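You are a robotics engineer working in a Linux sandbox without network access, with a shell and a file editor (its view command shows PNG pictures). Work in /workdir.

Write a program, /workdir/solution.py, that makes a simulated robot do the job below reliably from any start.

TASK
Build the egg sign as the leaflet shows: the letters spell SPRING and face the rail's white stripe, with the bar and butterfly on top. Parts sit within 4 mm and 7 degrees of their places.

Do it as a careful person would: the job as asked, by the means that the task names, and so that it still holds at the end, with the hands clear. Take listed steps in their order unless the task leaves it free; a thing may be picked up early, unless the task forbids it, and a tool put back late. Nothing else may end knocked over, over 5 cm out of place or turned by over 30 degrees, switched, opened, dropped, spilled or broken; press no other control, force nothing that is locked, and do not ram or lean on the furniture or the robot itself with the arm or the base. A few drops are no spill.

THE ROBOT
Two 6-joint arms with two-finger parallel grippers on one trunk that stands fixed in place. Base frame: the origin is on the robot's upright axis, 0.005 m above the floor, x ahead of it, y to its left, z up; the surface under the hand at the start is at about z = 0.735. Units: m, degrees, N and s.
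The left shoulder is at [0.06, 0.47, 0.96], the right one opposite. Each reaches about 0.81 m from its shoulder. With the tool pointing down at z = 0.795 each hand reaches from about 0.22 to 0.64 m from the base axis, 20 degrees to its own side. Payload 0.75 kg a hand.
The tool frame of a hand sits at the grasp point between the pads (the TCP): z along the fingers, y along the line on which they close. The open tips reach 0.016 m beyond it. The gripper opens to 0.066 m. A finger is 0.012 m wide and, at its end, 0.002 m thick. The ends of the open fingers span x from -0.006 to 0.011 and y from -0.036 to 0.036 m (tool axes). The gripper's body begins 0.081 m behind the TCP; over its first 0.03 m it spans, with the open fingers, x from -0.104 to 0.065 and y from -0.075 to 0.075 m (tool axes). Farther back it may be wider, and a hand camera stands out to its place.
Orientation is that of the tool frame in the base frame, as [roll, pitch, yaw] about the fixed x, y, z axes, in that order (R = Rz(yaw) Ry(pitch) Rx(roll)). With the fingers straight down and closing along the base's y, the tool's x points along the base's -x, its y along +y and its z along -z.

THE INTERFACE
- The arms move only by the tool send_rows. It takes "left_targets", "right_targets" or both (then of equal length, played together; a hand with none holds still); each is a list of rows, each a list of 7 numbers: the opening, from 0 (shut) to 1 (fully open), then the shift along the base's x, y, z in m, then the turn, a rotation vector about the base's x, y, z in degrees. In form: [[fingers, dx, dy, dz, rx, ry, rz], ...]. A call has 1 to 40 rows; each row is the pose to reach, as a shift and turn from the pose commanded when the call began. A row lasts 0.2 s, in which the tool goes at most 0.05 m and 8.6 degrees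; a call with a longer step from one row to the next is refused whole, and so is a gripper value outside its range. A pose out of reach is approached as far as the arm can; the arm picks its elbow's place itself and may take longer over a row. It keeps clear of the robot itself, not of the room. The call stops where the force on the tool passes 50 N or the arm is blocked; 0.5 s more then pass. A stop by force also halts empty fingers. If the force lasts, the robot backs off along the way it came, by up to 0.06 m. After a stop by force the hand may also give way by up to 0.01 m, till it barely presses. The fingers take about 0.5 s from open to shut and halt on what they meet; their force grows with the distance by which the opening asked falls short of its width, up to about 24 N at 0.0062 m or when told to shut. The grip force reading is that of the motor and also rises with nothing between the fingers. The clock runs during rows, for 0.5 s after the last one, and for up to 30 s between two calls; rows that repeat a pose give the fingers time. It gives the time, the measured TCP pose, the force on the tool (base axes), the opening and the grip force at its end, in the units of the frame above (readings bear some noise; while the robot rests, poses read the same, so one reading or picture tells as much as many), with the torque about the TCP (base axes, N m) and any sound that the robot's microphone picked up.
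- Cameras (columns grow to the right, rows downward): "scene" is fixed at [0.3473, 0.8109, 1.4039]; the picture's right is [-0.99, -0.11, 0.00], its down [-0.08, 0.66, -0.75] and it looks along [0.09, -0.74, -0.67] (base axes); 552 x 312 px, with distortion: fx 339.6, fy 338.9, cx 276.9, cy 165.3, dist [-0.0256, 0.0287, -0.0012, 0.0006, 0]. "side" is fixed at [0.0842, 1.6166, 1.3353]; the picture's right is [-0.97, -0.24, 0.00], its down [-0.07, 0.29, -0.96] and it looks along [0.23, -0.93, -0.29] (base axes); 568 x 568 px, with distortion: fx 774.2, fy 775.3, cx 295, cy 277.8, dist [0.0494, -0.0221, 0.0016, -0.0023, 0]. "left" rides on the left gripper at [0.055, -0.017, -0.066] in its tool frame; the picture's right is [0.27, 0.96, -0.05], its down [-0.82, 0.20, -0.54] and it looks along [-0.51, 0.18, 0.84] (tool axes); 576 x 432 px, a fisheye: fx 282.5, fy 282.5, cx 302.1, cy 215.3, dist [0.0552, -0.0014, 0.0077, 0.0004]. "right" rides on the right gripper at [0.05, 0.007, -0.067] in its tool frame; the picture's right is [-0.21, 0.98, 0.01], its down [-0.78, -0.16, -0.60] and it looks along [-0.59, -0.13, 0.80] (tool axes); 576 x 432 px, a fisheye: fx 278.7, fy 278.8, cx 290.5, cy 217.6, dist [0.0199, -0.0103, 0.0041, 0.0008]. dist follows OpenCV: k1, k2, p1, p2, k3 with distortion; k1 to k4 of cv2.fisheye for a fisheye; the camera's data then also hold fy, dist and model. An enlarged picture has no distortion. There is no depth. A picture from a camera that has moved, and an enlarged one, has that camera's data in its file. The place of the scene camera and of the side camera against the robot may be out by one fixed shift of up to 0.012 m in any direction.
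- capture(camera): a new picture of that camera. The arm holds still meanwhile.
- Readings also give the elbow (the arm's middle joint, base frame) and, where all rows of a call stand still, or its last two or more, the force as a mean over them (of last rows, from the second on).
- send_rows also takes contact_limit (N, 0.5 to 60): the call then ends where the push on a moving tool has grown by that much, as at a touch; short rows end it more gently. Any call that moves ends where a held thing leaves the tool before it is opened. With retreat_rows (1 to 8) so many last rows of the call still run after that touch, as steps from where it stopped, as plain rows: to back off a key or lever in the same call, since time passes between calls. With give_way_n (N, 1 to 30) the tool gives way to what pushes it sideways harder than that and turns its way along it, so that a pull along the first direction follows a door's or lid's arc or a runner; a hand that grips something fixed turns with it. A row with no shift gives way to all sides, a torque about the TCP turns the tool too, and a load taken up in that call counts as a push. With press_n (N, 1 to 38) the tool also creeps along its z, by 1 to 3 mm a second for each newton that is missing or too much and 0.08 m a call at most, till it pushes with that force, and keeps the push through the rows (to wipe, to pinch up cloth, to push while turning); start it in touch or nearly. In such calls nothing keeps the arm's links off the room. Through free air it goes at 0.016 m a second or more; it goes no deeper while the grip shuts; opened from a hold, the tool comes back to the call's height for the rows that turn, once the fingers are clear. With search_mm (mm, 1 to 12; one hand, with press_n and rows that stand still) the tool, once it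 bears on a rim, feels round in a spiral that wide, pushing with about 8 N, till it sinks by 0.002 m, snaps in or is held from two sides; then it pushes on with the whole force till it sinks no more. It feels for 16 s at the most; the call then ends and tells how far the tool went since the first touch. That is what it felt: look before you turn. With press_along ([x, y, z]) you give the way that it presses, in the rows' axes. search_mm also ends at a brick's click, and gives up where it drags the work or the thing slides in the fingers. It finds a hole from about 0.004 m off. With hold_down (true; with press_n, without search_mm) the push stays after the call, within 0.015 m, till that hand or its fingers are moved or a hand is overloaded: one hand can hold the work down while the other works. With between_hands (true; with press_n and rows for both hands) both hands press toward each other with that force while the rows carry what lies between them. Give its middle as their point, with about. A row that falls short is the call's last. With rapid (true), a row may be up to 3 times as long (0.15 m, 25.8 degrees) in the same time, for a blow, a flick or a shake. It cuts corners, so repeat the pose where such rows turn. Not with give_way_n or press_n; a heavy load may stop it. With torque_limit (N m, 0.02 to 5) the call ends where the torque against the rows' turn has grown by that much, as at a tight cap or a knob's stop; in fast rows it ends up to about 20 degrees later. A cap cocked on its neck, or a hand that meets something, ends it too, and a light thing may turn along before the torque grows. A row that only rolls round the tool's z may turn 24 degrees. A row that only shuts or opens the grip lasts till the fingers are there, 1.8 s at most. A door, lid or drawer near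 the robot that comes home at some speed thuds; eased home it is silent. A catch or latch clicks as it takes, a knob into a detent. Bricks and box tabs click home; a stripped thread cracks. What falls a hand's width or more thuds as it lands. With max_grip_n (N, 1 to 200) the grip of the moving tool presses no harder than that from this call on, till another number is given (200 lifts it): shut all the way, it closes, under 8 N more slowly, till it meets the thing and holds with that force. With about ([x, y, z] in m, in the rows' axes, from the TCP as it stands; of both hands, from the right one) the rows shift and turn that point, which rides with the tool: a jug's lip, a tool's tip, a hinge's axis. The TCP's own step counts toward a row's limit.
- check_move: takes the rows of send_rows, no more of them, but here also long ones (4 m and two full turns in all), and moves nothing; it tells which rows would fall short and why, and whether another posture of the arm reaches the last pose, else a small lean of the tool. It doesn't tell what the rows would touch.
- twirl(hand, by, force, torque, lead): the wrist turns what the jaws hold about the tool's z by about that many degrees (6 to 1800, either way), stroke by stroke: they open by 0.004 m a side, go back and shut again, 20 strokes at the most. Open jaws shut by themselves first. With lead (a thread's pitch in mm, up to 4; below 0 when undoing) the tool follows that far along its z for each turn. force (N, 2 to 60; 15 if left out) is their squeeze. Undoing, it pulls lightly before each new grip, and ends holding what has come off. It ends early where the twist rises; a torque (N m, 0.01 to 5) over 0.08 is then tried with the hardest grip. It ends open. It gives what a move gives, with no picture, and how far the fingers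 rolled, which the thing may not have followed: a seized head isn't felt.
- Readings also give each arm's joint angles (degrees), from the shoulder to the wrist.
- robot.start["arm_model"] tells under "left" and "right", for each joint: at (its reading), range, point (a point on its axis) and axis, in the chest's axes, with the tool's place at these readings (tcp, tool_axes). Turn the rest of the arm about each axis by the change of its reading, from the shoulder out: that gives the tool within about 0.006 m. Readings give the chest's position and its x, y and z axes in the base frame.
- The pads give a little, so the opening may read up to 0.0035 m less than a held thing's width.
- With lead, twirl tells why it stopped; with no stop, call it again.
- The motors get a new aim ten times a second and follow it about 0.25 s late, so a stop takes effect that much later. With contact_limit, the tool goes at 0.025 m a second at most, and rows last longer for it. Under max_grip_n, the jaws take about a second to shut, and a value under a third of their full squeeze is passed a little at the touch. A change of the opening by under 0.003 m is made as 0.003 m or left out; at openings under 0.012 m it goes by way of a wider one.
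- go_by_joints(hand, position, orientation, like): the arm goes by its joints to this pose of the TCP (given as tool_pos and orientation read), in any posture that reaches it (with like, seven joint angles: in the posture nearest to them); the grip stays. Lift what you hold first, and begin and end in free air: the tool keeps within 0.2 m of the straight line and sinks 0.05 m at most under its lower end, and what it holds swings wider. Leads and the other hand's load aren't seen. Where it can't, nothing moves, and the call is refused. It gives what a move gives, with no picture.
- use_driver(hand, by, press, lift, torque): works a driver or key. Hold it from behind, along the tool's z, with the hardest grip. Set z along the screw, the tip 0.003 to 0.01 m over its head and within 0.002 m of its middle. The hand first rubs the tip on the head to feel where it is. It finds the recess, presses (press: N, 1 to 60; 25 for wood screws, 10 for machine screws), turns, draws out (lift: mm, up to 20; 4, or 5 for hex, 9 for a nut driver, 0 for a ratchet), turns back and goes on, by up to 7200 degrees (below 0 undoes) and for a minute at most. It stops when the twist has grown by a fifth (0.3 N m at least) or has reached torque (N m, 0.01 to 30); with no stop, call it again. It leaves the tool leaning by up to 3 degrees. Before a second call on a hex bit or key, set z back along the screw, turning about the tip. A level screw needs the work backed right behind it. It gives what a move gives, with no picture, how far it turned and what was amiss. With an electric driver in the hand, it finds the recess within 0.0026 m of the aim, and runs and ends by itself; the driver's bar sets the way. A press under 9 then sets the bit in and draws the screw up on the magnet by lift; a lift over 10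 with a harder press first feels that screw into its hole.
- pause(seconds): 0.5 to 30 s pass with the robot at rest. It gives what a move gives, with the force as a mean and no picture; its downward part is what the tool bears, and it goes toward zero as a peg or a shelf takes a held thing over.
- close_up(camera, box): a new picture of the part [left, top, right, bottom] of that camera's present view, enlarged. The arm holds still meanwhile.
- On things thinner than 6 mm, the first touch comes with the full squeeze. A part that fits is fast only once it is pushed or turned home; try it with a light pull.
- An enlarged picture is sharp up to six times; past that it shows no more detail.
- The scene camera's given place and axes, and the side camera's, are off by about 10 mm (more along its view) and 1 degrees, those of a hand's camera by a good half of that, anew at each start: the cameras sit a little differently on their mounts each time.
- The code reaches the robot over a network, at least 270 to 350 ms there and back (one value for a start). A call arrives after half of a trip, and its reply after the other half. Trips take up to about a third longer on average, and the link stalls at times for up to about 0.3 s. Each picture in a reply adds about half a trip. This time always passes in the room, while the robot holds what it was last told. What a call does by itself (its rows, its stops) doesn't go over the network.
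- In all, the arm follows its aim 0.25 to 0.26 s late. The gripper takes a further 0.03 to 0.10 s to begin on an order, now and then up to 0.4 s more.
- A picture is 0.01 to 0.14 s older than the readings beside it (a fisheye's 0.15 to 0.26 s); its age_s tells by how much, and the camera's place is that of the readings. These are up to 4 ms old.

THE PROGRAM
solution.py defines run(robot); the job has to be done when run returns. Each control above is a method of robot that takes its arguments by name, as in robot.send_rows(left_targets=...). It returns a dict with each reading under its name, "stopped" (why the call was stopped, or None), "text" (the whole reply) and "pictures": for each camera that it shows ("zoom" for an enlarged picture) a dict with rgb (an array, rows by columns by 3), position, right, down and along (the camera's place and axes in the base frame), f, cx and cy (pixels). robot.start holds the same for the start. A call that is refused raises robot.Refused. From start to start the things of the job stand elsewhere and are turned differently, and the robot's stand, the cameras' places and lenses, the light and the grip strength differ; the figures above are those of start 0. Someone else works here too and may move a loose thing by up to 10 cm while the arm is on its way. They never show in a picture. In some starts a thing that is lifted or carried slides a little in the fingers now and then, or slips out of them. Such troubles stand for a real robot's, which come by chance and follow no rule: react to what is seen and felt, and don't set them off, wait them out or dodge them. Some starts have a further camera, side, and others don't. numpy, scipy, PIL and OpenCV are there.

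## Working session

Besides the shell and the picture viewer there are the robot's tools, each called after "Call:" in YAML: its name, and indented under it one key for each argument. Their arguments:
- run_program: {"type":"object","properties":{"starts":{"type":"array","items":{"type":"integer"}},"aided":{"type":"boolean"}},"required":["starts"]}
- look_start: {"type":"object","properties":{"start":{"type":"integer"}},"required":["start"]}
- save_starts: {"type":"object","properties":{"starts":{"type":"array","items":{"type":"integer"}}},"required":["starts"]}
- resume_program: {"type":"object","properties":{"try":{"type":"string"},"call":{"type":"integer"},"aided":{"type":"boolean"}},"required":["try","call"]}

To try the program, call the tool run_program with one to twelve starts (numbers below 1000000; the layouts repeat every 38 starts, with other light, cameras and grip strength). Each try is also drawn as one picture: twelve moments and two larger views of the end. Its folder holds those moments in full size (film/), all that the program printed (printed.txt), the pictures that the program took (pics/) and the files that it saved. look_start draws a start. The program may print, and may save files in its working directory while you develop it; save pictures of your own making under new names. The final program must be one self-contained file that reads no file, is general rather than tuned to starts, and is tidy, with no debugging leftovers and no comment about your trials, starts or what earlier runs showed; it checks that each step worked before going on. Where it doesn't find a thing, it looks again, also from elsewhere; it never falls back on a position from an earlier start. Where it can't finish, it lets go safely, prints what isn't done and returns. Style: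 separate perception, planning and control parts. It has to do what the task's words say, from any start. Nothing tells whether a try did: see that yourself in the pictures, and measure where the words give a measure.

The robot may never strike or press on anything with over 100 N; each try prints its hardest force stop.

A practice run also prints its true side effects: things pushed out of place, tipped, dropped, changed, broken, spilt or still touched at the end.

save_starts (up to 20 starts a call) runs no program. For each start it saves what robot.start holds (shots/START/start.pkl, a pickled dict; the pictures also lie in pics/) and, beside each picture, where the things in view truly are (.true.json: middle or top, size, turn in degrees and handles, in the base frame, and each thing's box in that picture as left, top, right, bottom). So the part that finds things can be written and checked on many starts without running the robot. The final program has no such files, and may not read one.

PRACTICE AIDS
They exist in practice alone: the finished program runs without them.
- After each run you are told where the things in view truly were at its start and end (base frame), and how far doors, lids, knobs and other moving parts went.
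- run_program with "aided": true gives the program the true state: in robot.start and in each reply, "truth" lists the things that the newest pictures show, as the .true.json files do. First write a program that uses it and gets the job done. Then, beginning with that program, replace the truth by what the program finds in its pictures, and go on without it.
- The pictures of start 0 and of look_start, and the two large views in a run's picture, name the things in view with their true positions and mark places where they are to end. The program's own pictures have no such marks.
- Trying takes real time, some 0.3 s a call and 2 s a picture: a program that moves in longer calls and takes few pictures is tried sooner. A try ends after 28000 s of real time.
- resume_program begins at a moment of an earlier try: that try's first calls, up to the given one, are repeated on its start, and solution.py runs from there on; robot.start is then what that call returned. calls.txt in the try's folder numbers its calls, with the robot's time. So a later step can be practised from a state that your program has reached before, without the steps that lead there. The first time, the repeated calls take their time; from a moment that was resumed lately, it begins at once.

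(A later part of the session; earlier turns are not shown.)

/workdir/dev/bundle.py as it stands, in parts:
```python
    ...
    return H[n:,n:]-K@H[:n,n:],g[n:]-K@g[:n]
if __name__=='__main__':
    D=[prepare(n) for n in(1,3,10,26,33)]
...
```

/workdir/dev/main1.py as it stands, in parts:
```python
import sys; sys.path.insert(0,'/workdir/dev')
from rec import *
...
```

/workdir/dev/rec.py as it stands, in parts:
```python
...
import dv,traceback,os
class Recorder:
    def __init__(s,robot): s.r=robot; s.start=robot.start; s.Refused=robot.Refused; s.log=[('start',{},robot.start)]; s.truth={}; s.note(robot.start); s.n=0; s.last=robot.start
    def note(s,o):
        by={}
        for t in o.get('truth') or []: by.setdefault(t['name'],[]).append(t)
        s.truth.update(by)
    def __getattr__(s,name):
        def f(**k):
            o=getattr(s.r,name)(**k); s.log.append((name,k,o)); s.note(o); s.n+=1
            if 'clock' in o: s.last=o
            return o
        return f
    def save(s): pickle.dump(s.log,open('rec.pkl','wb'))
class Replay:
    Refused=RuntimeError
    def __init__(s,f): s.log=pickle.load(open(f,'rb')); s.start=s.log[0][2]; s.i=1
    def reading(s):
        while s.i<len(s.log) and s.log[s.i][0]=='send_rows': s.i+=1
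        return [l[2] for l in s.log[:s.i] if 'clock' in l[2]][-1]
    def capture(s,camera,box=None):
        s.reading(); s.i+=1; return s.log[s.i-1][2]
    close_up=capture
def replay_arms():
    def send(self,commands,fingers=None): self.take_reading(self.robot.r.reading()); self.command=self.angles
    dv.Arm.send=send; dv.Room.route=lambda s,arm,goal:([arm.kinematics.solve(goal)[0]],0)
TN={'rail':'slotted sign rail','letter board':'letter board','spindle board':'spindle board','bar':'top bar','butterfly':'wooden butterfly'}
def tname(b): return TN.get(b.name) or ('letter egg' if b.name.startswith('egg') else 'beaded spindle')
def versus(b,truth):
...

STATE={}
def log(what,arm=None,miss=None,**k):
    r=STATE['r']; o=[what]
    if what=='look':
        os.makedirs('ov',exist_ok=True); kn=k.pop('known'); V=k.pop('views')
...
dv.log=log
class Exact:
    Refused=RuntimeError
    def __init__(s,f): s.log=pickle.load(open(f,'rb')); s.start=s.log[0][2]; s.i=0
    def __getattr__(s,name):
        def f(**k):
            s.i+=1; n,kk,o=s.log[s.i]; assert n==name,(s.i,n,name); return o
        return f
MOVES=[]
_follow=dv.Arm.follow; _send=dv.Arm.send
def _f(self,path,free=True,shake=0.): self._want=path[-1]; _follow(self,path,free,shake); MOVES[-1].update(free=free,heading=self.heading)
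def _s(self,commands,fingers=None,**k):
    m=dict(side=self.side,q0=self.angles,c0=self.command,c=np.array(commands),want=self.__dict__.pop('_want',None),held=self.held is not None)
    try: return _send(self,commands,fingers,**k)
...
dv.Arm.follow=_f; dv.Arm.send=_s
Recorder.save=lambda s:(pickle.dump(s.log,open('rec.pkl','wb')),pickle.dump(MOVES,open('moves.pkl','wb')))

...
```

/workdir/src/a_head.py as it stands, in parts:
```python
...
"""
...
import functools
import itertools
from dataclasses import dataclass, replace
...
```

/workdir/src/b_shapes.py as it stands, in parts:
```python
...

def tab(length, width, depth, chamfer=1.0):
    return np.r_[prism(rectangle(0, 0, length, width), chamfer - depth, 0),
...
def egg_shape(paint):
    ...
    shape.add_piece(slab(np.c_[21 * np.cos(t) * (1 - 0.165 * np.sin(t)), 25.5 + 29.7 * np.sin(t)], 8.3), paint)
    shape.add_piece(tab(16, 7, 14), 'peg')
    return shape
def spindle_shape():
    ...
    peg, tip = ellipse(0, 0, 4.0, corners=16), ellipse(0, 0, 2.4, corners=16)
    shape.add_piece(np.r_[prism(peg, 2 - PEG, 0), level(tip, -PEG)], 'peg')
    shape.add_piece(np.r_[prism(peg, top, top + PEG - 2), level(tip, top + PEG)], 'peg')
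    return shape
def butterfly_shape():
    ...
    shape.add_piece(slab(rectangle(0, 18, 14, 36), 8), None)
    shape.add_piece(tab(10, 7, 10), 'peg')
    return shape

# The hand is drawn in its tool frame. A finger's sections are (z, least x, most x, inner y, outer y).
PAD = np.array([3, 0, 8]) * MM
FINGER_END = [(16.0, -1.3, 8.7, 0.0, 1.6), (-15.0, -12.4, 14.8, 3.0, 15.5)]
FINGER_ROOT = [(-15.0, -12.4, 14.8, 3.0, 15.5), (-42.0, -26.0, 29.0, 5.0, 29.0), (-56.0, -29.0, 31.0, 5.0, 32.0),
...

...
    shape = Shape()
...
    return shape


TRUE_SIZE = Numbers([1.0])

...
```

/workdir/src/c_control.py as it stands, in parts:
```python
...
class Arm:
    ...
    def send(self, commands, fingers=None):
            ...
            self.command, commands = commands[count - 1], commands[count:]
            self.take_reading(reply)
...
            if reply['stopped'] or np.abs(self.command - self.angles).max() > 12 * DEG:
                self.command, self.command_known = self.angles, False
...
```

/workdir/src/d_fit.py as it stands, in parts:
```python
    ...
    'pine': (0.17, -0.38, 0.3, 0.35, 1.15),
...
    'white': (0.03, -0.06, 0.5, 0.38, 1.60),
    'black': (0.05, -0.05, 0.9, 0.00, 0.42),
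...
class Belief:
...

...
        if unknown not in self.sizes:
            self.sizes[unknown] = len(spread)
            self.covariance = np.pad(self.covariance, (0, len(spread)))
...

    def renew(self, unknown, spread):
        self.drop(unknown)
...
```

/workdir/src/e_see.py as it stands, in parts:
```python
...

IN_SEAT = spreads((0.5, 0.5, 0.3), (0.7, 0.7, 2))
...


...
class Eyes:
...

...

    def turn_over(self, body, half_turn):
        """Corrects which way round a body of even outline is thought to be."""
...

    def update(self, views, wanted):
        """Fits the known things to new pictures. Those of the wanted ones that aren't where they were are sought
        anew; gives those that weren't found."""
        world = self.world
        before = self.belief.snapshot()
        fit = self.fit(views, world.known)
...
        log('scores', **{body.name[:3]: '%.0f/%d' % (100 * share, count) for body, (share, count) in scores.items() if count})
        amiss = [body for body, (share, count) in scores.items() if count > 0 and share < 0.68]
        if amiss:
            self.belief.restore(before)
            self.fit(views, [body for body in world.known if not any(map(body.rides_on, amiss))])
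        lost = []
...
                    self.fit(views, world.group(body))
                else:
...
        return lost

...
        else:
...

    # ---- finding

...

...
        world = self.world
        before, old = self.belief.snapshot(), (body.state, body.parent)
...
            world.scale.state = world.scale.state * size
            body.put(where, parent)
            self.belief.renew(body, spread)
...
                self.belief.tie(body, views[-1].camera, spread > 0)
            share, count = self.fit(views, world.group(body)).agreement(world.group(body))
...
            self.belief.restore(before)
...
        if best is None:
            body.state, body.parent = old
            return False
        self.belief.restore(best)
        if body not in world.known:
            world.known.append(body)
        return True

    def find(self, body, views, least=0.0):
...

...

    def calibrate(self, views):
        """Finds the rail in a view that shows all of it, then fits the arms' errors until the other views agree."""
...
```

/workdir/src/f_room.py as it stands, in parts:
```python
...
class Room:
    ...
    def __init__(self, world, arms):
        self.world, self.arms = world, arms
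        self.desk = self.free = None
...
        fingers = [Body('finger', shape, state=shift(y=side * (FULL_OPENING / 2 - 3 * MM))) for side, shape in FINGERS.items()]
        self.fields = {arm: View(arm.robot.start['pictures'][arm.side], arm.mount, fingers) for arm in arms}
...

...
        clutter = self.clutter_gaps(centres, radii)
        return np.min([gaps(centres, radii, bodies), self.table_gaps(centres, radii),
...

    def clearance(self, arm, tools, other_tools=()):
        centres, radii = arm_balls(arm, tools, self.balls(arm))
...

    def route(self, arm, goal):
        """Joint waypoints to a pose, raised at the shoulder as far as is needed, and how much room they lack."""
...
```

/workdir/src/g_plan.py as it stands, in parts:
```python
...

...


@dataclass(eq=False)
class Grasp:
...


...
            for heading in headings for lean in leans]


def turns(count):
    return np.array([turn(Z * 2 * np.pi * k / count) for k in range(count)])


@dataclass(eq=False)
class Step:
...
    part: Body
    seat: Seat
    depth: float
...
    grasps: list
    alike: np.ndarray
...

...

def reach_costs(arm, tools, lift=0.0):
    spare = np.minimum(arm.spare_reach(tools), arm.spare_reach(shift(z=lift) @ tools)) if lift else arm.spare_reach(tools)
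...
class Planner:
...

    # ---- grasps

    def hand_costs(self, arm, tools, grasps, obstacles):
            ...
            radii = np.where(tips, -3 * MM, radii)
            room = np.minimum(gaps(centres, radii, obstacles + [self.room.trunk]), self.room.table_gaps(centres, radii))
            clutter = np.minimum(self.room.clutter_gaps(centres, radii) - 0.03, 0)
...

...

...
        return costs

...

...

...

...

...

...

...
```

```bash
cd /workdir; cp -r src /tmp/src_before_handover; cat > /tmp/e1.py <<'E'
import sys; sys.path.insert(0,'/workdir/dev')
from ed import edit
edit('a_head.py',("import functools\n","import collections\nimport functools\n"))
edit('b_shapes.py',
("tab(16, 7, 14), 'pine')","tab(16, 7, 14), 'peg')"),
("level(tip, -PEG)], 'pine')","level(tip, -PEG)], 'peg')"),
("level(tip, top + PEG)], 'pine')","level(tip, top + PEG)], 'peg')"),
("tab(10, 7, 10), 'pine')","tab(10, 7, 10), 'peg')"),
("chamfer=1.5","chamfer=1.0"),
("""# The hand is drawn in its tool frame. A finger's sections are (z, least x, most x, inner y, outer y).
""","""# The hand is drawn in its tool frame. A finger's sections are (z, least x, most x, inner y, outer y).
PAD = np.array([3, 0, 8]) * MM
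"""),
("""TRUE_SIZE = Numbers""",'''def trunk_shape(shoulders):
    """The beam and the two sockets on which the arms stand."""
    shape = Shape()
    for shoulder in shoulders:
        shape.add_piece(shoulder + box((-120, 110), (-110, 110), (-200, 50)), None)
    shape.add_piece(np.vstack([shoulder + box((-200, 120), (-150, 150), (-400, -180)) for shoulder in shoulders]), None)
    return shape


TRUE_SIZE = Numbers'''))
edit('c_control.py',
("""            self.take_reading(reply)
            if reply""","""            self.take_reading(reply)
            self.command_known &= 'out of reach' not in reply['text']
            if reply"""))
edit('d_fit.py',
("""    'white': (""","""    'peg': (0.17, -0.34, 0.4, 0.12, 1.15),
    'white': ("""),
(("    def doubt(self, unknown, spread):","    def renew("),'''    def doubt(self, unknown, spread, axes=None):
        """Adds to the uncertainty of something, along its own axes or the given ones, or begins to estimate it."""
        if unknown not in self.sizes:
            self.sizes[unknown] = len(spread)
            self.covariance = np.pad(self.covariance, (0, len(spread)))
        more = np.zeros((len(spread), len(self.covariance)))
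        more[:, self.places()[unknown]] = np.diag(spread) @ (np.eye(len(spread)) if axes is None else axes)
        self.covariance = self.covariance + more.T @ more

'''))
edit('e_see.py',
("""IN_SEAT = spreads((0.5, 0.5, 0.3), (0.7, 0.7, 2))
""","""IN_SEAT = spreads((0.5, 0.5, 0.3), (0.7, 0.7, 2))
LYING = spreads(6, (12, 4, 4))
"""),
("""    def turn_over(self""",'''    def loosen(self, part, mm, degrees):
        """Allows for a held part having slid between the pads and swung round the line on which they close."""
        tool = inverse(part.state)
        axes, pad = tool[:3, :3].T, carry(tool, PAD)
        self.belief.doubt(part, spreads(mm * np.array([1, 0.3, 1]), degrees * np.array([0.2, 1, 0.2])),
                          np.block([[axes, 0 * axes], [np.cross(pad, axes), axes]]))

    def turn_over(self'''),
(("    def update(self, views, wanted):","    # ---- finding"),'''    def update(self, views, wanted):
        """Fits the known things to new pictures. Those of the wanted ones that aren't where they were are sought
        anew; gives those that weren't found."""
        world = self.world
        before = self.belief.snapshot()
        fit = self.fit(views, world.known)
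        scores = {body: fit.agreement(world.group(body)) for body in world.known if body.carrier is None or body in wanted}
        log('scores', **{body.name[:3]: '%.0f/%d' % (100 * share, count) for body, (share, count) in scores.items() if count})
        amiss = [body for body, (share, count) in scores.items() if count > 0 and share < 0.68]
        if amiss:
            self.belief.restore(before)
            self.fit(views, [body for body in world.known if not any(map(body.rides_on, amiss))])
        lost = []
        for body in amiss:
            share, count = scores[body]
            if (count > 40 and body.carrier not in amiss and any(other.rides_on(body) for other in wanted)
                    and not self.find_again(body, views, share + 0.05)):
                if share > 0.5:
                    self.fit(views, world.group(body))
                else:
                    lost.append(body)
        return lost

    def find_again(self, body, views, least):
        """Seeks a body elsewhere on the table, higher in its seat or swung round between the fingers."""
        if body.parent is self.world.table:
            return self.find(body, views, least)
        if body.carrier is not None:
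            places = [shift(z=height * MM) @ body.pose for height in (0, 5, 10, 15)]
        else:
            pad = body.parent.pose @ shift(*PAD)
            places = [pad @ turn(Y * angle * DEG) @ inverse(pad) @ body.pose for angle in range(-35, 36, 7)]
        return self.choose(body, views, [(1.0, where) for where in places], body.parent, spreads(3, 3), least)

'''),
(("    def find(self, body, views, least=0.0):","    def calibrate("),'''    def choose(self, body, views, guesses, parent, spread, least=0.0):
        """Fits a body from each guess and keeps the fit that agrees best. Tells whether any agreed well enough."""
        world = self.world
        before, old = self.belief.snapshot(), (body.state, body.parent)
        best, best_share = None, max(least, 0.72)
        for size, where in guesses:
            world.scale.state = world.scale.state * size
            body.put(where, parent)
            self.belief.renew(body, spread)
            if parent is world.table:
                self.belief.tie(body, views[-1].camera, spread > 0)
            share, count = self.fit(views, world.group(body)).agreement(world.group(body))
            if share > best_share and count > 40:
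                best, best_share = self.belief.snapshot(), share
            self.belief.restore(before)
        log('chose', body=body.name, share=best_share, found=best is not None)
        if best is None:
            body.state, body.parent = old
            return False
        self.belief.restore(best)
        if body not in world.known:
            world.known.append(body)
        return True

    def find(self, body, views, least=0.0):
        """Seeks a body anywhere on the table."""
        spread = sliding(10, 4) if body in self.world.bases else LYING
        return self.choose(body, views, self.guesses(body, views), self.world.table, spread, least)

    def find_roll(self, bar, views):
        """Finds how far the bar is rolled round its length, which takes views from two sides."""
        guesses = [(1.0, bar.pose @ turn(X * angle * DEG)) for angle in range(0, 360, 30)]
        return self.choose(bar, views, guesses, self.world.table, spreads(3, (10, 1, 1)))

'''))
edit('f_room.py',
("""        self.desk = self.free = None
""","""        self.desk = self.free = None
        self.trunk = Body('trunk', trunk_shape([arm.kinematics.shoulder / MM for arm in arms]))
"""),
("""if body is not arm.held]
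        clutter""","""if body is not arm.held] + [self.trunk]
        clutter"""))
edit('g_plan.py',
(("PAD = np.array","def reach_costs"),'''UNWORKABLE = 20.0
HANDOVER = 4.0


@dataclass(eq=False)
class Grasp:
    """A way to hold a body: the tool's pose in the body's frame, the width between the pads, how far the fingers
    open to take it or leave it, and how awkward it is."""
    pose: np.ndarray
    width: float
    opening: float
    cost: float = 0.0


def pinches(body, point, width, headings, leans, cost=0.0, spare=16 * MM, short=0.0, roll=0):
    """Grasps at a point of the drawing, or short of it. The first of the leans is the best. Angles are in degrees."""
    return [Grasp(shift(*(np.array(point) * body.mm)) @ tool_down(heading * DEG, lean * DEG, roll * DEG)
                  @ shift(*(-PAD - Z * short)), width * body.mm, min(width * body.mm + spare, FULL_OPENING),
                  cost + ((abs(lean) - leans[0]) / 45) ** 2)
            for heading in headings for lean in leans]


def turns(count):
    return np.array([turn(Z * 2 * np.pi * k / count) for k in range(count)])


@dataclass(eq=False)
class Step:
    """A part and the seat where it belongs.
    depth   how far it sinks in          tips    the points that go in first, in its own frame
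    search  how widely it feels round    grasps  how it can be held
    alike   turns that leave it alike    loose   turns that the closing fingers may give it"""
    part: Body
    seat: Seat
    depth: float
    tips: np.ndarray
    search: float
    grasps: list
    alike: np.ndarray
    loose: tuple = (np.eye(4),)

    def errors(self):
        """How far each tip is from home, in the seat's axes, and by what angle the part is turned."""
        places = inverse(self.seat.pose) @ self.part.pose @ self.alike
        angles = norm(rotation_vector(places) * (1, 1, len(self.alike) < 3))
        nearest = angles.argmin()
        return carry(places[nearest], self.tips) - self.tips, angles[nearest]

    @property
    def done(self):
        offsets, angle = self.errors()
        return self.part.parent is self.seat and norm(offsets).max() < 2.5 * MM and angle < 6 * DEG


def egg_step(egg, seat):
    by_faces = pinches(egg, (0, 0, 38), 8, (0, 180), (10, 0, 20, 30, 40, 50))
    by_edges = pinches(egg, (0, 0, 22), 42.5, (90, -90), (35, 50), 2, 14 * MM)
    lying = pinches(egg, (0, 0, 21), 42.5, (90, -90), (90, -90, 70, -70, 110, -110), 2, 14 * MM, 4.5 * MM)
    return Step(egg, seat, 14 * egg.mm, np.array([(0, 0, -14)]) * egg.mm, 1.5 * MM, by_faces + by_edges + lying, turns(1))


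def spindle_step(spindle, seat):
    by_top = pinches(spindle, (0, 0, SPINDLE_HEIGHT - 7), 16, [0], (20, 5, 35, 45, 55, 65))
    by_middle = pinches(spindle, (0, 0, SPINDLE_HEIGHT / 2), 16, [0], (90, -90, 65, 45), 2, short=1 * MM)
    upside_down = shift(z=SPINDLE_HEIGHT * spindle.mm) @ turn(X * np.pi)
    return Step(spindle, seat, PEG * spindle.mm, np.array([(0, 0, -PEG)]) * spindle.mm, 0.8 * MM, by_top + by_middle,
                np.concatenate([turns(24), upside_down @ turns(24)]))


def bar_step(bar, seat):
    grasps = [grasp for x in (0, 20, 40) for grasp in pinches(bar, (x, 0, 0), 24, [0], (0, 12, 24), x / 30, short=3 * MM)]
    for x, (roll, width, short) in itertools.product((-26, 26), ((90, 14, 4), (-90, 14, 4), (180, 24, 3))):
        grasps += pinches(bar, (x, 0, 0), width, [0], (0, 15, 30), 1, 22 * MM, short * MM, roll)
    tips = box((-HOLE_X, HOLE_X), [0], [-BAR_SIZE[2] / 2]) * bar.mm
    return Step(bar, seat, PEG * bar.mm, tips, 1.0 * MM, grasps, turns(2),
                tuple(turn(X * angle * DEG) for angle in (0, 10, -10, 20, -20)))


def butterfly_step(butterfly, seat):
    by_faces = pinches(butterfly, (0, 0, 25), 8, [0], (10, 0, 20, 30, 40))
    by_edges = pinches(butterfly, (0, 0, 36), 57.4, [90], (20, 35, 50), 2.5)
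    lying = pinches(butterfly, (0, 0, 12), 44, [90], (90, -90, 70, -70, 110, -110), 2, 14 * MM, 4.5 * MM)
    return Step(butterfly, seat, 10 * butterfly.mm, np.array([(0, 0, -10)]) * butterfly.mm, 1.2 * MM,
                by_faces + by_edges + lying, turns(2))


def leaflet_steps(world):
    rail, top = world.rail, RAIL_SIZE[2]
    return [*(egg_step(egg, Seat(rail, (x, 0, top))) for egg, x in zip(world.eggs, SLOT_XS)),
            *(spindle_step(spindle, Seat(rail, (x, 0, top))) for spindle, x in zip(world.spindles, (-HOLE_X, HOLE_X))),
            bar_step(world.bar, Seat(rail, (0, 0, top + SPINDLE_HEIGHT + BAR_SIZE[2] / 2))),
            butterfly_step(world.butterfly, Seat(world.bar, (0, 0, BAR_SIZE[2] / 2)))]


@dataclass(eq=False)
class Hold:
    """An arm with a grasp, on a body that is thought of as turned by `spin`."""
    arm: Arm
    grasp: Grasp
    spin: np.ndarray
    cost: float = 0.0

    def tool(self, where):
        return where @ self.spin @ self.grasp.pose


def cheapest(costs):
    return np.unravel_index(costs.argmin(), costs.shape)


'''),
(("    def steps(self):","    # ---- grasps"),""),
("""gaps(centres, radii, obstacles), self""","""gaps(centres, radii, obstacles + [self.room.trunk]), self"""),
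(("    def transfer(self, step, take, put):","    def prospects("),'''    def taking_costs(self, step):
        """What it costs to take the part where it is, as (arm, turn, grasp), and these turns."""
        spins = np.concatenate([turned @ step.alike for turned in step.loose])
        extra = np.repeat(norm(rotation_vector(np.array(step.loose))) / (12 * DEG), len(step.alike)) ** 2
        return self.holding_costs(replace(step, alike=spins), step.part.pose) + extra[:, None], spins

    def costs_to_go(self, step, handovers):
        """What it costs to bring the part home from each hold, as (arm, grasp), changing hands so often at most."""
        costs = put = self.holding_costs(step, step.seat.pose).min(1)
        for _ in range(handovers):
            swaps = self.swap_costs(step, self.arms[0], tuple(step.grasps)).min(1)
            costs = np.minimum(put, [(swaps + costs[1]).min(1), (swaps.T + costs[0]).min(1)])
        return costs

    def first_hold(self, step):
        take, spins = self.taking_costs(step)
        total = take + self.costs_to_go(step, 0)[:, None]
        if total.min() > HANDOVER:
            total = take + self.costs_to_go(step, 2)[:, None]
        arm, spin, grasp = cheapest(total)
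        return Hold(self.arms[arm], step.grasps[grasp], spins[spin], total.min())

    def next_hold(self, step, arm):
        """How the part in this hand is to be held over its seat, or else how the other hand is to take it over."""
        side = self.arms.index(arm)
        now = Grasp(inverse(step.part.state), arm.opening, min(arm.opening + 16 * MM, FULL_OPENING))
        put = self.holding_costs(replace(step, grasps=[now]), step.seat.pose)[side, :, 0]
        if put.min() > HANDOVER:
            total = self.swap_costs(step, arm, (now,))[0] + self.costs_to_go(step, 1)[1 - side]
            spin, grasp = cheapest(total)
            if total.min() < put.min():
                return Hold(arm.other, step.grasps[grasp], step.alike[spin], total.min())
        return Hold(arm, now, step.alike[put.argmin()], put.min())

    # ---- changing hands

    def meetings(self, giver, giving, taking, spots):
        """Poses in the air for a part that two tools hold, (..., pose, 4, 4), such that each comes from its own side."""
        across = unit(taking[..., :3, 2] - giving[..., :3, 2] + (1e-4, 2e-4, 3e-4)) * giver.sign
        up = unit(np.cross(across, (0.31, 0.53, 0.79)))
        frames = poses(np.stack([np.cross(across, up), across, up], -1), (giving + taking)[..., :3, 3] / 2)
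        places = [shift(x, y, self.world.height + height) @ turn(Y * angle * DEG)
                  for x, y, height in spots for angle in range(0, 360, 20)]
        return np.array(places) @ inverse(frames)[..., None, :, :]

    @staticmethod
    def posture_costs(arm, tools):
        """A wrist that is nearly straight or near a stop is hard to steer."""
        q, limits = arm.kinematics.solve(tools)[0], arm.kinematics
        margin = np.minimum(q - limits.low, limits.high - q)[..., 3:].min(-1)
        return reach_costs(arm, tools) + 3 * np.maximum(1 - margin / (35 * DEG), 0) ** 2 + (q[..., 3] / (150 * DEG)) ** 4

    @functools.lru_cache(maxsize=None)
    def swap_costs(self, step, giver, grasps):
        """What it costs to hand the part over from each of these grasps, as (given, like turn, taken)."""
        giving = np.array([grasp.pose for grasp in grasps])
        taking = self.tools(step, np.eye(4))
        theirs = np.array([hand_balls(giver.other, grasp.opening) for grasp in step.grasps])
        centres = carry_each(taking, theirs[..., :3])
        costs = np.full((len(grasps), *taking.shape[:2]), 5 * UNWORKABLE)
        for given, grasp in enumerate(grasps):
            ours = np.vstack([hand_balls(giver, opening) for opening in (grasp.width, grasp.opening)])
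            distances = (cdist(centres.reshape(-1, 3), carry(grasp.pose, ours[:, :3])) - ours[:, 3]).min(1)
            room = (distances.reshape(centres.shape[:-1]) - theirs[..., 3]).min(-1)
            some = room > 5 * MM
            places = self.meetings(giver, giving[given], taking[some], [(0.4, 0, 0.25)])
            postures = (self.posture_costs(giver, places @ giving[given])
                        + self.posture_costs(giver.other, places @ taking[some][:, None]))
            costs[given][some] = HANDOVER + postures.min(1) + np.maximum(2 - room[some] / (8 * MM), 0)
        awkward = np.array([grasp.cost for grasp in grasps])[:, None, None] + [grasp.cost for grasp in step.grasps]
        return costs + awkward / 4

    def meeting(self, part, hold):
        """Where the part is to be held for the other hand to take it."""
        giver, giving, taking = hold.arm.other, inverse(part.state), hold.tool(np.eye(4))
        places = self.meetings(giver, giving, taking, box((0.34, 0.4, 0.46), (-0.08, 0, 0.08), (0.14, 0.2, 0.26, 0.33)))
        costs = 3 * places[:, 2, 3] + 20 * np.maximum(beyond(self.room.desk, places[:, :3, 3]) + 0.06, 0)
        for arm, tool in ((giver, giving), (hold.arm, taking)):
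            for tools in (places @ tool, places @ tool @ shift(z=-0.06)):
                centres, radii = arm_balls(arm, tools, self.room.balls(arm))
                costs = costs + self.posture_costs(arm, tools) + room_costs(self.room.fixed_gaps(centres, radii, part) - 0.02)
        return places[costs.argmin()]

    # ---- sliding the rail

'''),
("""            take = self.holding_costs(step, step.part.pose).min(1)
""","""            take = self.taking_costs(step)[0].min(1)
"""),
("""            by_stop = take.min() + put.min((1, 2)) + (DETOUR if step.part in self.world.eggs else np.inf)
            result.append(np.minimum((take + put).min((1, 2)), by_stop))
""","""            result.append(np.minimum((take + put).min((1, 2)), take.min() + put.min((1, 2)) + 2 * HANDOVER))
"""),
("""    # ---- sliding the rail

    def handles""","""    def handles"""),
("""        now = rail.pose
        offsets""","""        now = rail.pose
        if self.prospects(steps, np.eye(4)[None]).max() < HANDOVER:
            return None
        offsets"""),
("as the arm, the handle and the goal;","as the hold on it and its goal;"),
("""np.unravel_index(holding[:, best].argmin(), holding[:, best].shape)
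        return (self.arms[arm], handles[handle], places(offsets[best:best + 1])[0]) if gains[best] > 3 else None""",
"""cheapest(holding[:, best])
        return (Hold(self.arms[arm], handles[handle], np.eye(4)), places(offsets[[best]])[0]) if gains[best] > 3 else None
"""))
edit('f_room.py',
(("    def clearance(self, arm","    def route("),'''    def fixed_gaps(self, centres, radii, held):
        """The gaps to all but the arms and the held part. What may stand beside the work counts less."""
        bodies = [body for body in self.world.known if body is not held] + [self.trunk]
        clutter = self.clutter_gaps(centres, radii)
        return np.min([gaps(centres, radii, bodies), self.table_gaps(centres, radii),
                       np.where(clutter > 0, 0.02 + clutter, 0.02 + 0.2 * clutter)], axis=0)

    def clearance(self, arm, tools, other_tools=()):
        centres, radii = arm_balls(arm, tools, self.balls(arm))
        return np.minimum(self.fixed_gaps(centres, radii, arm.held),
                          self.arm_gaps(centres, radii, arm.other, [arm.other.tool.pose, *other_tools]))

'''))
E
python /tmp/e1.py
cat > dev/t8.py <<'E'
from tw import *
ims=[]
def play(b,s):
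    p=b.planner; h=p.first_hold(s); o=h.arm.side[0]+'%.0f'%h.cost+('!!' if h.cost>=UNWORKABLE else '')+('e' if h.grasp.width>.03 else '')
    for it in range(4):
        s.part.parent=h.arm.tool; s.part.state=inverse(h.grasp.pose); a=h.arm; op=a.opening; a.opening=h.grasp.width; a.held=s.part
        h=p.next_hold(s,a)
        if h.arm is not a:
            m=p.meeting(s.part,h); o+='>'+('' if min(a.spare_reach(m@inverse(s.part.state)),h.arm.spare_reach(h.tool(m)))>0 else 'X')
        a.opening=op; a.held=None
        if h.arm is a: break
    s.part.put(s.seat.pose@h.spin,s.seat); assert s.done
    return o
if __name__=='__main__':
  for n in eval(sys.argv[1]):
    b=truth_world(n,int(sys.argv[2]) if len(sys.argv)>2 else 0); p=b.planner; w=b.world; steps=leaflet_steps(w); t=time.time(); out=[]; old=[x.corners for x in w.bases+[w.bar]]
    for it in range(3):
        s=p.slide(steps)
        if not s: break
        h,goal=s; d=difference(goal,w.rail.pose); w.rail.put(goal,w.table); out.append('[%s %.0f,%.0f,%.0f]'%(h.arm.side[0],d[0]*100,d[1]*100,d[5]/DEG))
    out+=[play(b,s) for s in steps]
    print(n,*out,'%.0fs'%(time.time()-t),flush=True); im=plot(b,old); cv2.putText(im,str(n),(5,20),0,.6,0); ims.append(im)
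  mont(ims,cols=7,w=280)
E
export OMP_NUM_THREADS=1; cd dev; (python t8.py "range(19)" > /tmp/a.txt 2>&1 & python t8.py "range(19,38)" > /tmp/b.txt 2>&1; wait); cat /tmp/a.txt /tmp/b.txt
```

```text
0 [l -18,-4,60] r0 r0 r0 r0 r0 r0 l0 l0 l0 l0 4s
1 [r -8,2,-10] r0 r0 r0 r0 r0 r0 r1 l0 l0 l0 2s
2 [r -18,-2,0] r0 r0 r0 r0 r0 r0 l0 l0 l0 l0 3s
3 [l -10,-4,0] r0 r0 r0 r0 r0 r0 l0 l0 l0 l0 3s
4 [l -20,-6,-40] r0 r0 r0 r0 r0 r0 l0 l0 l0 l0 4s
5 r0 r0 r0 r0 r0 r0 r1 l0 l0 l0 1s
6 [l -12,-8,-20] r2 r0 r0 r0 r0 r0 l0 l0 l25!! l0 5s
7 [r -2,4,0] r0 r0 r0 r0 r0 r0 r0 l0 l0 l1 3s
8 r0 r0 r0 r0 r0 r0 r0 l0 l0 l0 1s
9 [l -12,-2,-50] r0 r0 r0 r0 r0 r0 l0 l0 l0 l0 3s
10 [r -14,4,60] r0 r0 r0 r0 r0 r0 l0 l0 l0 l3e 5s
11 [l -6,-4,-20] r0 r0 r0 r0 r0 r0 l0 l0 l0 l0 2s
12 [l -2,-10,-40] r0 r0 r0 r0 r0 r0 l0 l0 l0 l0 2s
13 [l -10,0,-30] r0 r0 r0 r0 r0 r0 l0 l0 l0 l0 3s
14 [l -12,2,-20] r0 r0 r0 r0 r0 r0 l0 l1 l0 l0 3s
15 [l -4,-2,40] r0 r0 r0 r0 r24!! l27!! l0 l0 l0 l0 4s
16 [l -6,-6,0] r0 r0 r0 r0 r0 r0 l0 l0 l0 l0 3s
17 [l -12,0,0] r0 r0 r0 r0 r0 r0 l0 l0 l1 l0 3s
18 [l -8,-8,10] r10>> r2 r0 r0 r0 r0 l0 l0 l0 l0 4s
19 [l -14,-2,-40] r10>> r1 r0 r0 r0 r0 l0 l1 l0 l3e 4s
20 [r -18,4,80] r0 r0 r0 r0 r0 r0 l0 l0 l0 l0 3s
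21 [l -12,-12,90] [l -2,0,0] r1 r1 r0 r0 r0 r0 l0 l0 l0 l0 3s
22 [r -14,-2,40] r35!!e> r25!! r10>> r0 r0 r0 l0 l0 l1 l3e 4s
23 [l -18,-8,-70] r0 r0 r0 r0 r0 r0 l0 l1 l1 l0 3s
24 [r -12,-6,50] r0 r0 r0 r0 r0 r1 l0 l0 l0 l0 3s
25 [r -18,-2,60] r0 r0 r0 r0 r0 r0 l0 l0 l2 l0 4s
26 [r -2,8,-40] r0 r0 r0 r0 r0 r0 r0 l0 l0 l0 2s
27 [l -16,-4,-60] r10>> r0 r1 r10>> r1 r1 l0 l0 l0 l0 5s
28 [l -10,-4,10] r0 r0 r0 r0 r0 r0 l1 l0 l0 l0 2s
29 [r -2,4,-10] r0 r0 r0 r0 r0 r0 r1 l0 l1 l9e> 3s
30 [r -14,-4,90] r0 r0 r0 r0 r0 r0 l0 l0 l0 l0 3s
31 [l -16,0,-60] r28!! r1 r0 r0 r0 r0 l0 l0 l0 l0 4s
32 [l -4,-10,30] r3 r1 r0 r0 r0 r0 l1 l0 l1 l0 4s
33 [l -2,-2,0] r2e r0 r0 r49!! l30!! r34!!> l0 l0 l1 l0 3s
34 [l -10,-2,20] r0 r0 r0 r0 r0 r0 l0 l0 l0 l0 3s
35 [l -8,-2,-10] r0 r0 r0 r0 r0 r0 l0 l0 l0 l0 4s
36 [l -2,-12,0] l1 r0 r0 r0 r0 r0 l0 l0 l0 l0 2s
37 [r -6,0,-10] r0 r0 r0 r0 r0 r0 l0 l0 l34!! l3e 3s
```

```bash
cd /workdir; cat > src/h_task.py <<'E'


# ====================================================================== task

# Where a hand looks over the table, for the left one: x, y, height over the table, heading and lean in degrees.
LOOKOUTS = [(0.30, 0.30, 0.40, 0, 4), (0.33, 0.10, 0.38, -15, 10), (0.48, 0.42, 0.37, -80, 8), (0.42, 0.17, 0.35, 70, 0)]
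MORE_LOOKOUTS = [(0.42, 0.35, 0.42, 0, 18), (0.40, 0.12, 0.39, -15, 20), (0.32, 0.55, 0.40, 0, 8),
                 (0.26, 0.15, 0.38, 0, -8)]
PARKING = (0.26, 0.46, 0.38, 0, 0)
MOST_ACTIONS = 24


def around(centre, half):
    return centre + box(*[(-half, half)] * 3)


class Builder:
    def __init__(self, robot):
        self.troubles = (Trouble, robot.Refused)
        self.arms = left, right = [Arm(robot, side) for side in ('left', 'right')]
        left.other, right.other = right, left
        self.world = World()
        self.eyes = Eyes(robot, self.arms, self.world)
        self.room = Room(self.world, self.arms)
        self.planner = Planner(self.world, self.room, self.arms)
        self.steps = []
        self.unchecked = {*self.world.eggs, self.world.bar}
        self.missing = []

    # ---- getting about

    def lookout(self, arm, x, y, height, heading, lean):
        return shift(x, y * arm.sign, self.world.height + height) @ tool_down(heading * arm.sign * DEG, lean * DEG)

    def park(self, arm):
        goal = self.lookout(arm, *PARKING)
        if norm(goal[:3, 3] - arm.tool.position) > 0.05:
            arm.glide(self.room.route(arm, goal)[0])

    def travel(self, arm, goal):
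        waypoints, lack = self.room.route(arm, goal)
        if lack > 3 * MM and arm.other.held is None:
            self.park(arm.other)
            waypoints, lack = self.room.route(arm, goal)
        log('lack', lack=lack / MM) if lack > 3 * MM else None
        arm.glide(waypoints)
        if not arm.command_known:
            arm.synchronise()

    def make_way(self, arm, tools):
        centres, radii = arm_balls(arm, np.array(tools), self.room.balls(arm))
        if arm.other.held is None and self.room.arm_gaps(centres, radii, arm.other, [arm.other.tool.pose]).min() < 0.02:
            self.park(arm.other)

    def free_arms(self, point):
        """The empty hands, the one nearer to the point first."""
        return sorted((arm for arm in self.arms if arm.held is None), key=lambda arm: norm(point - arm.kinematics.shoulder))

    # ---- looking

    def survey(self):
        world, eyes = self.world, self.eyes
        stock = {world.letter_board: (world.eggs, EGG_SEATS),
                 world.spindle_board: (world.spindles + [world.butterfly], SPINDLE_SEATS + [BUTTERFLY_SEAT])}
        wanted = world.bases + world.eggs + world.spindles + [world.butterfly, world.bar]
        for arm in sorted(self.arms, key=lambda arm: -abs(arm.tool.position[1])):
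            arm.synchronise()
            self.park(arm)
        views = []
        for lookouts in (LOOKOUTS, MORE_LOOKOUTS):
            for arm in self.arms:
                for lookout in lookouts:
                    self.travel(arm, self.lookout(arm, *lookout))
                    views += eyes.pictures([arm])
                if arm is self.arms[0]:
                    self.park(arm)
            if not eyes.calibrate(views):
                continue
            for board, (parts, places) in stock.items():
                if board not in world.known and eyes.find(board, views) and not eyes.stock(board, parts, places, views):
                    eyes.forget(board)
            for body in world.known:
                eyes.learn_paint(body, views)
            world.bar.paints = world.rail.paints
            if world.bar not in world.known:
                eyes.find(world.bar, views)
            if all(body in world.known for body in wanted):
                self.room.mark_out()
                return
        raise Trouble('not found: ' + ', '.join(body.name for body in wanted if body not in world.known))

    def watch(self, arm, points, direction, other_tools=()):
        """Brings a hand's camera to where it sees the points, about along the direction or against it."""
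        goal = self.room.viewpoint(arm, points, lambda sights, distances: 1 - np.abs(sights @ unit(direction)) + distances,
                                   other_tools)
        if goal is None:
            self.park(arm)
        else:
            self.travel(arm, goal)

    def look(self, arms, wanted, *close_ups):
        views = self.eyes.pictures(arms, close_ups)
        lost = self.eyes.update(views, wanted)
        log('look', lost=[body.name for body in lost], views=views, known=self.world.known)
        if lost:
            self.missing += [body for body in lost if all(body is not arm.held for arm in self.arms)]
            raise Trouble('lost sight of the ' + lost[0].name)
        return views

    def search(self, body):
        """Looks for a thing round the place where it was, then over the whole table."""
        world, eyes = self.world, self.eyes
        centre = np.r_[body.position[:2], world.height + 0.03]
        if body not in world.bases:
            eyes.forget(body)
            self.unchecked |= {body} & {*world.eggs, world.bar}
        arms = self.free_arms(centre)
        outward = unit((centre - arms[0].kinematics.shoulder) * (1, 1, 0))
        region = centre + box((-0.1, 0, 0.1), (-0.1, 0, 0.1), [0])
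        moves = [functools.partial(self.watch, arms[0], region, outward + side * np.cross(Z, outward) - 2 * Z)
                 for side in (-1, 1)]
        moves += [functools.partial(self.travel, arm, self.lookout(arm, *lookout))
                  for lookouts in (LOOKOUTS, MORE_LOOKOUTS) for arm in arms for lookout in lookouts]
        views = []
        for move in moves:
            move()
            views = views[-2:] + eyes.pictures(move.args[:1])
            eyes.update(views[-1:], [])
            if len(views) > 1 and eyes.find(body, views):
                self.missing = [other for other in self.missing if other is not body]
                return
        raise Trouble('the %s cannot be found' % body.name)

    def check_sides(self, part):
        """Finds on which face an egg has its letter, or the bar its slot; so too for the eggs near it."""
        bar = part is self.world.bar
        arm = self.free_arms(part.position)[0]
        parts = [part] + [egg for egg in self.world.eggs if egg in self.unchecked and egg is not part
                          and part.carrier is not None and egg.carrier is part.carrier]

        def face(body):
            return carry(body.drawing, box((-30, 0, 30), [0], [0]) if bar else box((-12, 12), [0], (10, 38)))

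        views = []
        if bar:
            for side in (-1, 1):
                self.watch(arm, carry(part.drawing, box((-100, 0, 100), [0], [0])), side * np.cross(Z, part.pose[:3, 0]) - Z)
                views += self.look([arm], [part], face(part))
            self.eyes.find_roll(part, views)
        else:
            self.watch(arm, np.vstack([face(body) for body in parts + [part] * 6]), part.pose[:3, 1])
            views += self.look([arm], [part], np.vstack([body.corners for body in parts]))
        for body in parts:
            side = self.eyes.marked_side(body, views)
            if side < 0:
                self.eyes.turn_over(body, turn((X if bar else Z) * np.pi))
            if side:
                self.unchecked.discard(body)

    # ---- handling

    def grip(self, body, hold):
        arm, grasp = hold.arm, hold.grasp

        def goal(short=0.0):
            return hold.tool(body.pose) @ shift(z=-short)

        planned = goal()
        self.make_way(arm, [goal(), goal(0.1)])
        self.travel(arm, goal(0.06))
        arm.set_fingers(grasp.opening)
        self.look([arm], [body])
        if (np.abs(difference(goal(), planned)) > spreads(20, 15)).any():
            raise Trouble('the %s has moved' % body.name)
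        arm.move_straight(goal(0.032))
        self.look([arm], [body], around(carry(goal(), PAD), 0.025))
        arm.settle(goal(0.030), PAD, 1.5, 1.5, 2)
        arm.move_straight(goal(0.012), speed=0.2)
        arm.settle(goal(0.012), PAD, 1.2, 1.2, 2)
        arm.move_straight(goal(), speed=0.15, free=False)
        arm.settle(goal(), PAD, 1.5, 1.5, 2)
        log('grip', arm=arm, miss=arm.miss(goal(), PAD))
        arm.set_fingers(0)
        log('shut', arm=arm, width=grasp.width)
        if abs(arm.opening + 0.7 * MM - grasp.width) > 3.5 * MM:
            self.eyes.belief.doubt(body, sliding(3, 3))
            self.let_go(arm, grasp.opening)
            raise Trouble('the fingers missed the %s' % body.name)

    def let_go(self, arm, opening):
        arm.relax()
        arm.set_fingers(opening)
        arm.held = None
        arm.move_straight(arm.tool.pose @ shift(z=-0.055), speed=0.4)
        arm.set_fingers(FULL_OPENING)

    def note_held(self, part, hold):
        self.eyes.place(part, hold.arm.tool.pose @ inverse(hold.grasp.pose), hold.arm.tool, spreads(1.5, 2))
        hold.arm.held = part

    def slide_rail(self, hold, goal):
        arm, rail = hold.arm, self.world.rail
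        self.grip(rail, hold)
        tools = [hold.tool(between(rail.pose, goal, share)) for share in np.linspace(0.1, 1, 10)]
        try:
            self.make_way(arm, tools)
            arm.move_straight(*tools, speed=0.25, free=False)
            log('slid', arm=arm, miss=arm.miss(tools[-1], PAD))
        finally:
            end = arm.tool.pose @ inverse(hold.grasp.pose)
            self.eyes.place(rail, flat_pose(*end[:2, 3], yaw_of(end), self.world.height), self.world.table, sliding(4, 3))
            self.let_go(arm, hold.grasp.opening)
        arm.move_straight(arm.tool.pose @ shift(z=-0.07), speed=0.6)
        self.look([arm], [rail])

    def take(self, step, hold):
        arm, part = hold.arm, step.part
        self.grip(part, hold)
        self.eyes.jostle(part)
        self.note_held(part, hold)
        start = arm.tool.pose
        arm.move_straight(shift(z=step.depth + 6 * MM) @ start, speed=0.12, free=False)
        arm.move_straight(shift(z=step.depth + 6 * MM) @ start @ shift(z=-0.045), speed=0.4)
        log('lifted', arm=arm)

    def hand_over(self, part, hold):
        giver = hold.arm.other
        goal = self.planner.meeting(part, hold) @ inverse(part.state)
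        self.make_way(giver, [goal])
        self.travel(giver, goal)
        self.eyes.loosen(part, 2, 5)
        self.eyes.belief.doubt(part, spreads(2, 1))
        self.grip(part, hold)
        self.note_held(part, hold)
        self.let_go(giver, giver.opening + 16 * MM)

    def put(self, step, hold):
        arm, part = hold.arm, step.part

        def goal(height=0.0):
            return step.seat.pose @ shift(z=height) @ hold.spin @ inverse(part.state)

        def tip():
            return carry(part.state, step.tips.mean(0))

        def mouths():
            return carry(step.seat.pose, step.tips + Z * step.depth)

        def look(mm, degrees):
            if arm.held is not None:
                self.eyes.loosen(part, mm, degrees)
            whole = part.corners[:len(part.corners) * (len(step.tips) == 1)]
            self.look(self.arms, [part, step.seat.body], *(np.vstack([whole, around(mouth, 0.015)]) for mouth in mouths()))
            log('  tips', at=(step.errors()[0] / MM).round(1).tolist(), angle=step.errors()[1] / DEG)

        def has_entered():
            offsets = step.errors()[0]
            return offsets[:, 2].max() < step.depth - 2.5 * MM and norm(offsets[:, :2]).max() < 4 * MM

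        planned = goal()
        self.make_way(arm, [goal(), goal(0.12)])
        self.travel(arm, goal(step.depth + 0.012) @ shift(z=-0.03))
        spots = np.vstack([mouth + box((-0.006, 0.006), (-0.006, 0.006), (1 * MM, 0.02)) for mouth in mouths()])
        self.watch(arm.other, spots, goal()[:3, 1], [goal(), goal(0.1)])
        look(2, 5)
        if (np.abs(difference(goal(), planned)) > spreads(20, 12)).any():
            raise Trouble('the %s or its seat has moved' % part.name)
        for _ in range(6):
            arm.move_straight(goal(step.depth + 5 * MM))
            look(0.5, 1.5)
            arm.settle(goal(step.depth + 3 * MM), tip(), (1.5, 1.5, 2.5), 1.2, 2)
            arm.wiggle(goal(step.depth - 6 * MM), tip(), step.search)
            self.eyes.jostle(step.seat.body)
            log('enter', arm=arm, miss=arm.miss(goal(step.depth), tip()))
            if has_entered():
                look(0.5, 3)
                if has_entered():
                    break
            arm.move_straight(shift(z=step.depth + 5 * MM - step.errors()[0][:, 2].min()) @ arm.tool.pose, speed=0.2, free=False)
        else:
            raise Trouble('the %s did not find its way in' % part.name)
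        for _ in range(3):
            arm.wiggle(goal(-3 * MM), tip(), 0.6 * MM, 10)
            self.eyes.jostle(step.seat.body)
            log('home', arm=arm, miss=arm.miss(goal(), tip()))
            look(1, 2)
            if step.errors()[0][:, 2].max() < 1.5 * MM:
                break
        self.eyes.place(part, step.seat.pose @ hold.spin, step.seat, IN_SEAT + spreads((0, 0, 1), 0))
        self.let_go(arm, hold.grasp.opening)
        self.eyes.jostle(step.seat.body)
        look(0, 0)

    # ---- the job

    def advance(self, steps):
        """Does the next thing that the first of these steps needs."""
        holder = next((arm for arm in self.arms if arm.held is not None), None)
        step = steps[0] if holder is None else next(step for step in self.steps if step.part is holder.held)
        if self.missing:
            return self.search(self.missing[0])
        if holder is None and step.part in self.unchecked:
            return self.check_sides(step.part)
        slide = self.planner.slide(steps) if holder is None else None
        if slide:
            log('== slide', side=slide[0].arm.side, miss=difference(slide[1], self.world.rail.pose))
            return self.slide_rail(*slide)
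        hold = self.planner.first_hold(step) if holder is None else self.planner.next_hold(step, holder)
        log('== ' + step.part.name, held=holder and holder.side, side=hold.arm.side, cost=hold.cost)
        if holder is None:
            return self.take(step, hold)
        return self.put(step, hold) if hold.arm is holder else self.hand_over(step.part, hold)

    def regroup(self):
        """After a trouble: notes a part that has left the fingers, and opens the empty hands."""
        for arm in self.arms:
            if arm.held is not None:
                arm.set_fingers(0)
                if arm.opening < 3 * MM:
                    arm.held.put(arm.held.pose)
                    self.eyes.forget(arm.held)
                    self.missing.append(arm.held)
                    arm.held = None
            if arm.held is None and arm.fingers < 1:
                arm.set_fingers(FULL_OPENING)

    def build(self):
        if not self.steps:
            self.survey()
            self.steps = leaflet_steps(self.world)
        actions = collections.Counter()
        while True:
            left = [step for step in self.steps if not step.done]
            log('state', builder=self)
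            if not left:
                break
            actions[left[0]] += 1
            if actions[left[0]] > MOST_ACTIONS:
                raise Trouble('the %s could not be put in its place' % left[0].part.name)
            try:
                self.advance(left)
            except self.troubles as trouble:
                log('TROUBLE ' + str(trouble))
                self.regroup()
        for arm in self.arms:
            self.park(arm)
E
cat > /tmp/e2.py <<'E'
import sys; sys.path.insert(0,'/workdir/dev')
from ed import edit
edit('/workdir/dev/rec.py',
(("class Recorder:","class Replay:"),'''class Recorder:
    def __init__(s,robot):
        s.r=robot; s.start=robot.start; s.Refused=robot.Refused; s.truth={}; s.note(robot.start); s.n=0; s.last=robot.start
        s.f=open('rec.pkl' if not isinstance(robot,Exact) else '/dev/null','wb'); s.keep('start',{},robot.start)
    def keep(s,*e): pickle.dump((s.n,*e),s.f); s.f.flush()
    def note(s,o):
        by={}
        for t in o.get('truth') or []: by.setdefault(t['name'],[]).append(t)
        for k,v in by.items():
            old=s.truth.get(k)
            if old and k not in('letter egg','beaded spindle','top bar','wooden butterfly') and len(v)==len(old)==1 and norm(np.array(v[0]['centre'])-old[0]['centre'])>.012: log('  (true: %s moved %s)'%(k,((np.array(v[0]['centre'])-old[0]['centre'])/MM).round()))
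        s.truth.update(by)
    def __getattr__(s,name):
        def f(**k):
            try: o=getattr(s.r,name)(**k)
            except s.Refused as e: s.keep(name,k,str(e)); raise
            s.n+=1; s.keep(name,k,o); s.note(o)
            if 'clock' in o: s.last=o
            for l in o.get('text','').split('\\n'):
                if any(w in l for w in('reach','sound','thud')): log('  (%s)'%l[:150])
            return o
        return f
def entries(f):
    with open(f,'rb') as h:
        while h.peek(1): yield pickle.load(h)
'''),
(("class Exact:","MOVES=[]"),'''class Exact:
    class Refused(Exception): pass
    def __init__(s,f,n=0):
        s.it=entries(f); e=next(s.it); s.start=e[3]
        while e[0]<n: e=next(s.it)
    def __getattr__(s,name):
        def f(**k):
            i,n,kk,o=next(s.it); assert n==name,(i,n,name)
            if isinstance(o,str): raise s.Refused(o)
            return o
        return f
'''),
("""    if what=='look':""","""    if what=='state':
        b=k['builder']; checkpoint(b); done=[s.part for s in b.steps if s.done]; new=[p for p in done if p not in STATE.get('done',[])]; first='done' not in STATE; STATE['done']=done
        if not new and not first: return
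        o=['DONE',report(b.world,r.truth,None if first else [b.world.rail]+new),'%ds'%(time.time()-STATE['t'])]; k={}
    if what.startswith('TROUBLE'):
        STATE['troubles']=STATE.get('troubles',0)+1
        if STATE['troubles']>STATE.get('most',99): raise KeyboardInterrupt
    if what=='look':"""),
("STATE={}","STATE={'t':time.time()}"),
("""Recorder.save=lambda s:(pickle.dump(s.log,open('rec.pkl','wb')),pickle.dump(MOVES,open('moves.pkl','wb')))""","""Recorder.save=lambda s:pickle.dump(MOVES,open('moves.pkl','wb'))"""))
E
python /tmp/e2.py; cat > dev/main2.py <<'E'
import sys; sys.path.insert(0,'/workdir/dev')
from rec import *
RESUME=None
def run(robot):
    r=Recorder(robot); STATE['r']=r; STATE['most']=6
    b=restore(*RESUME)[0] if RESUME else Builder(r)
    try: b.build()
    except Trouble as e: print(e)
    except KeyboardInterrupt: print('too many troubles')
    except Exception: traceback.print_exc(-2)
    r.save(); print(sum(s.done for s in b.steps),'done',STATE.get('troubles',0),'troubles',round(time.time()-STATE['t']),round(time.process_time()))
E
cp dev/main2.py solution.py; python -c "import solution"; rm -f runs/0{0,1}*/rec.pkl.bak
```

```text
(no output)
```

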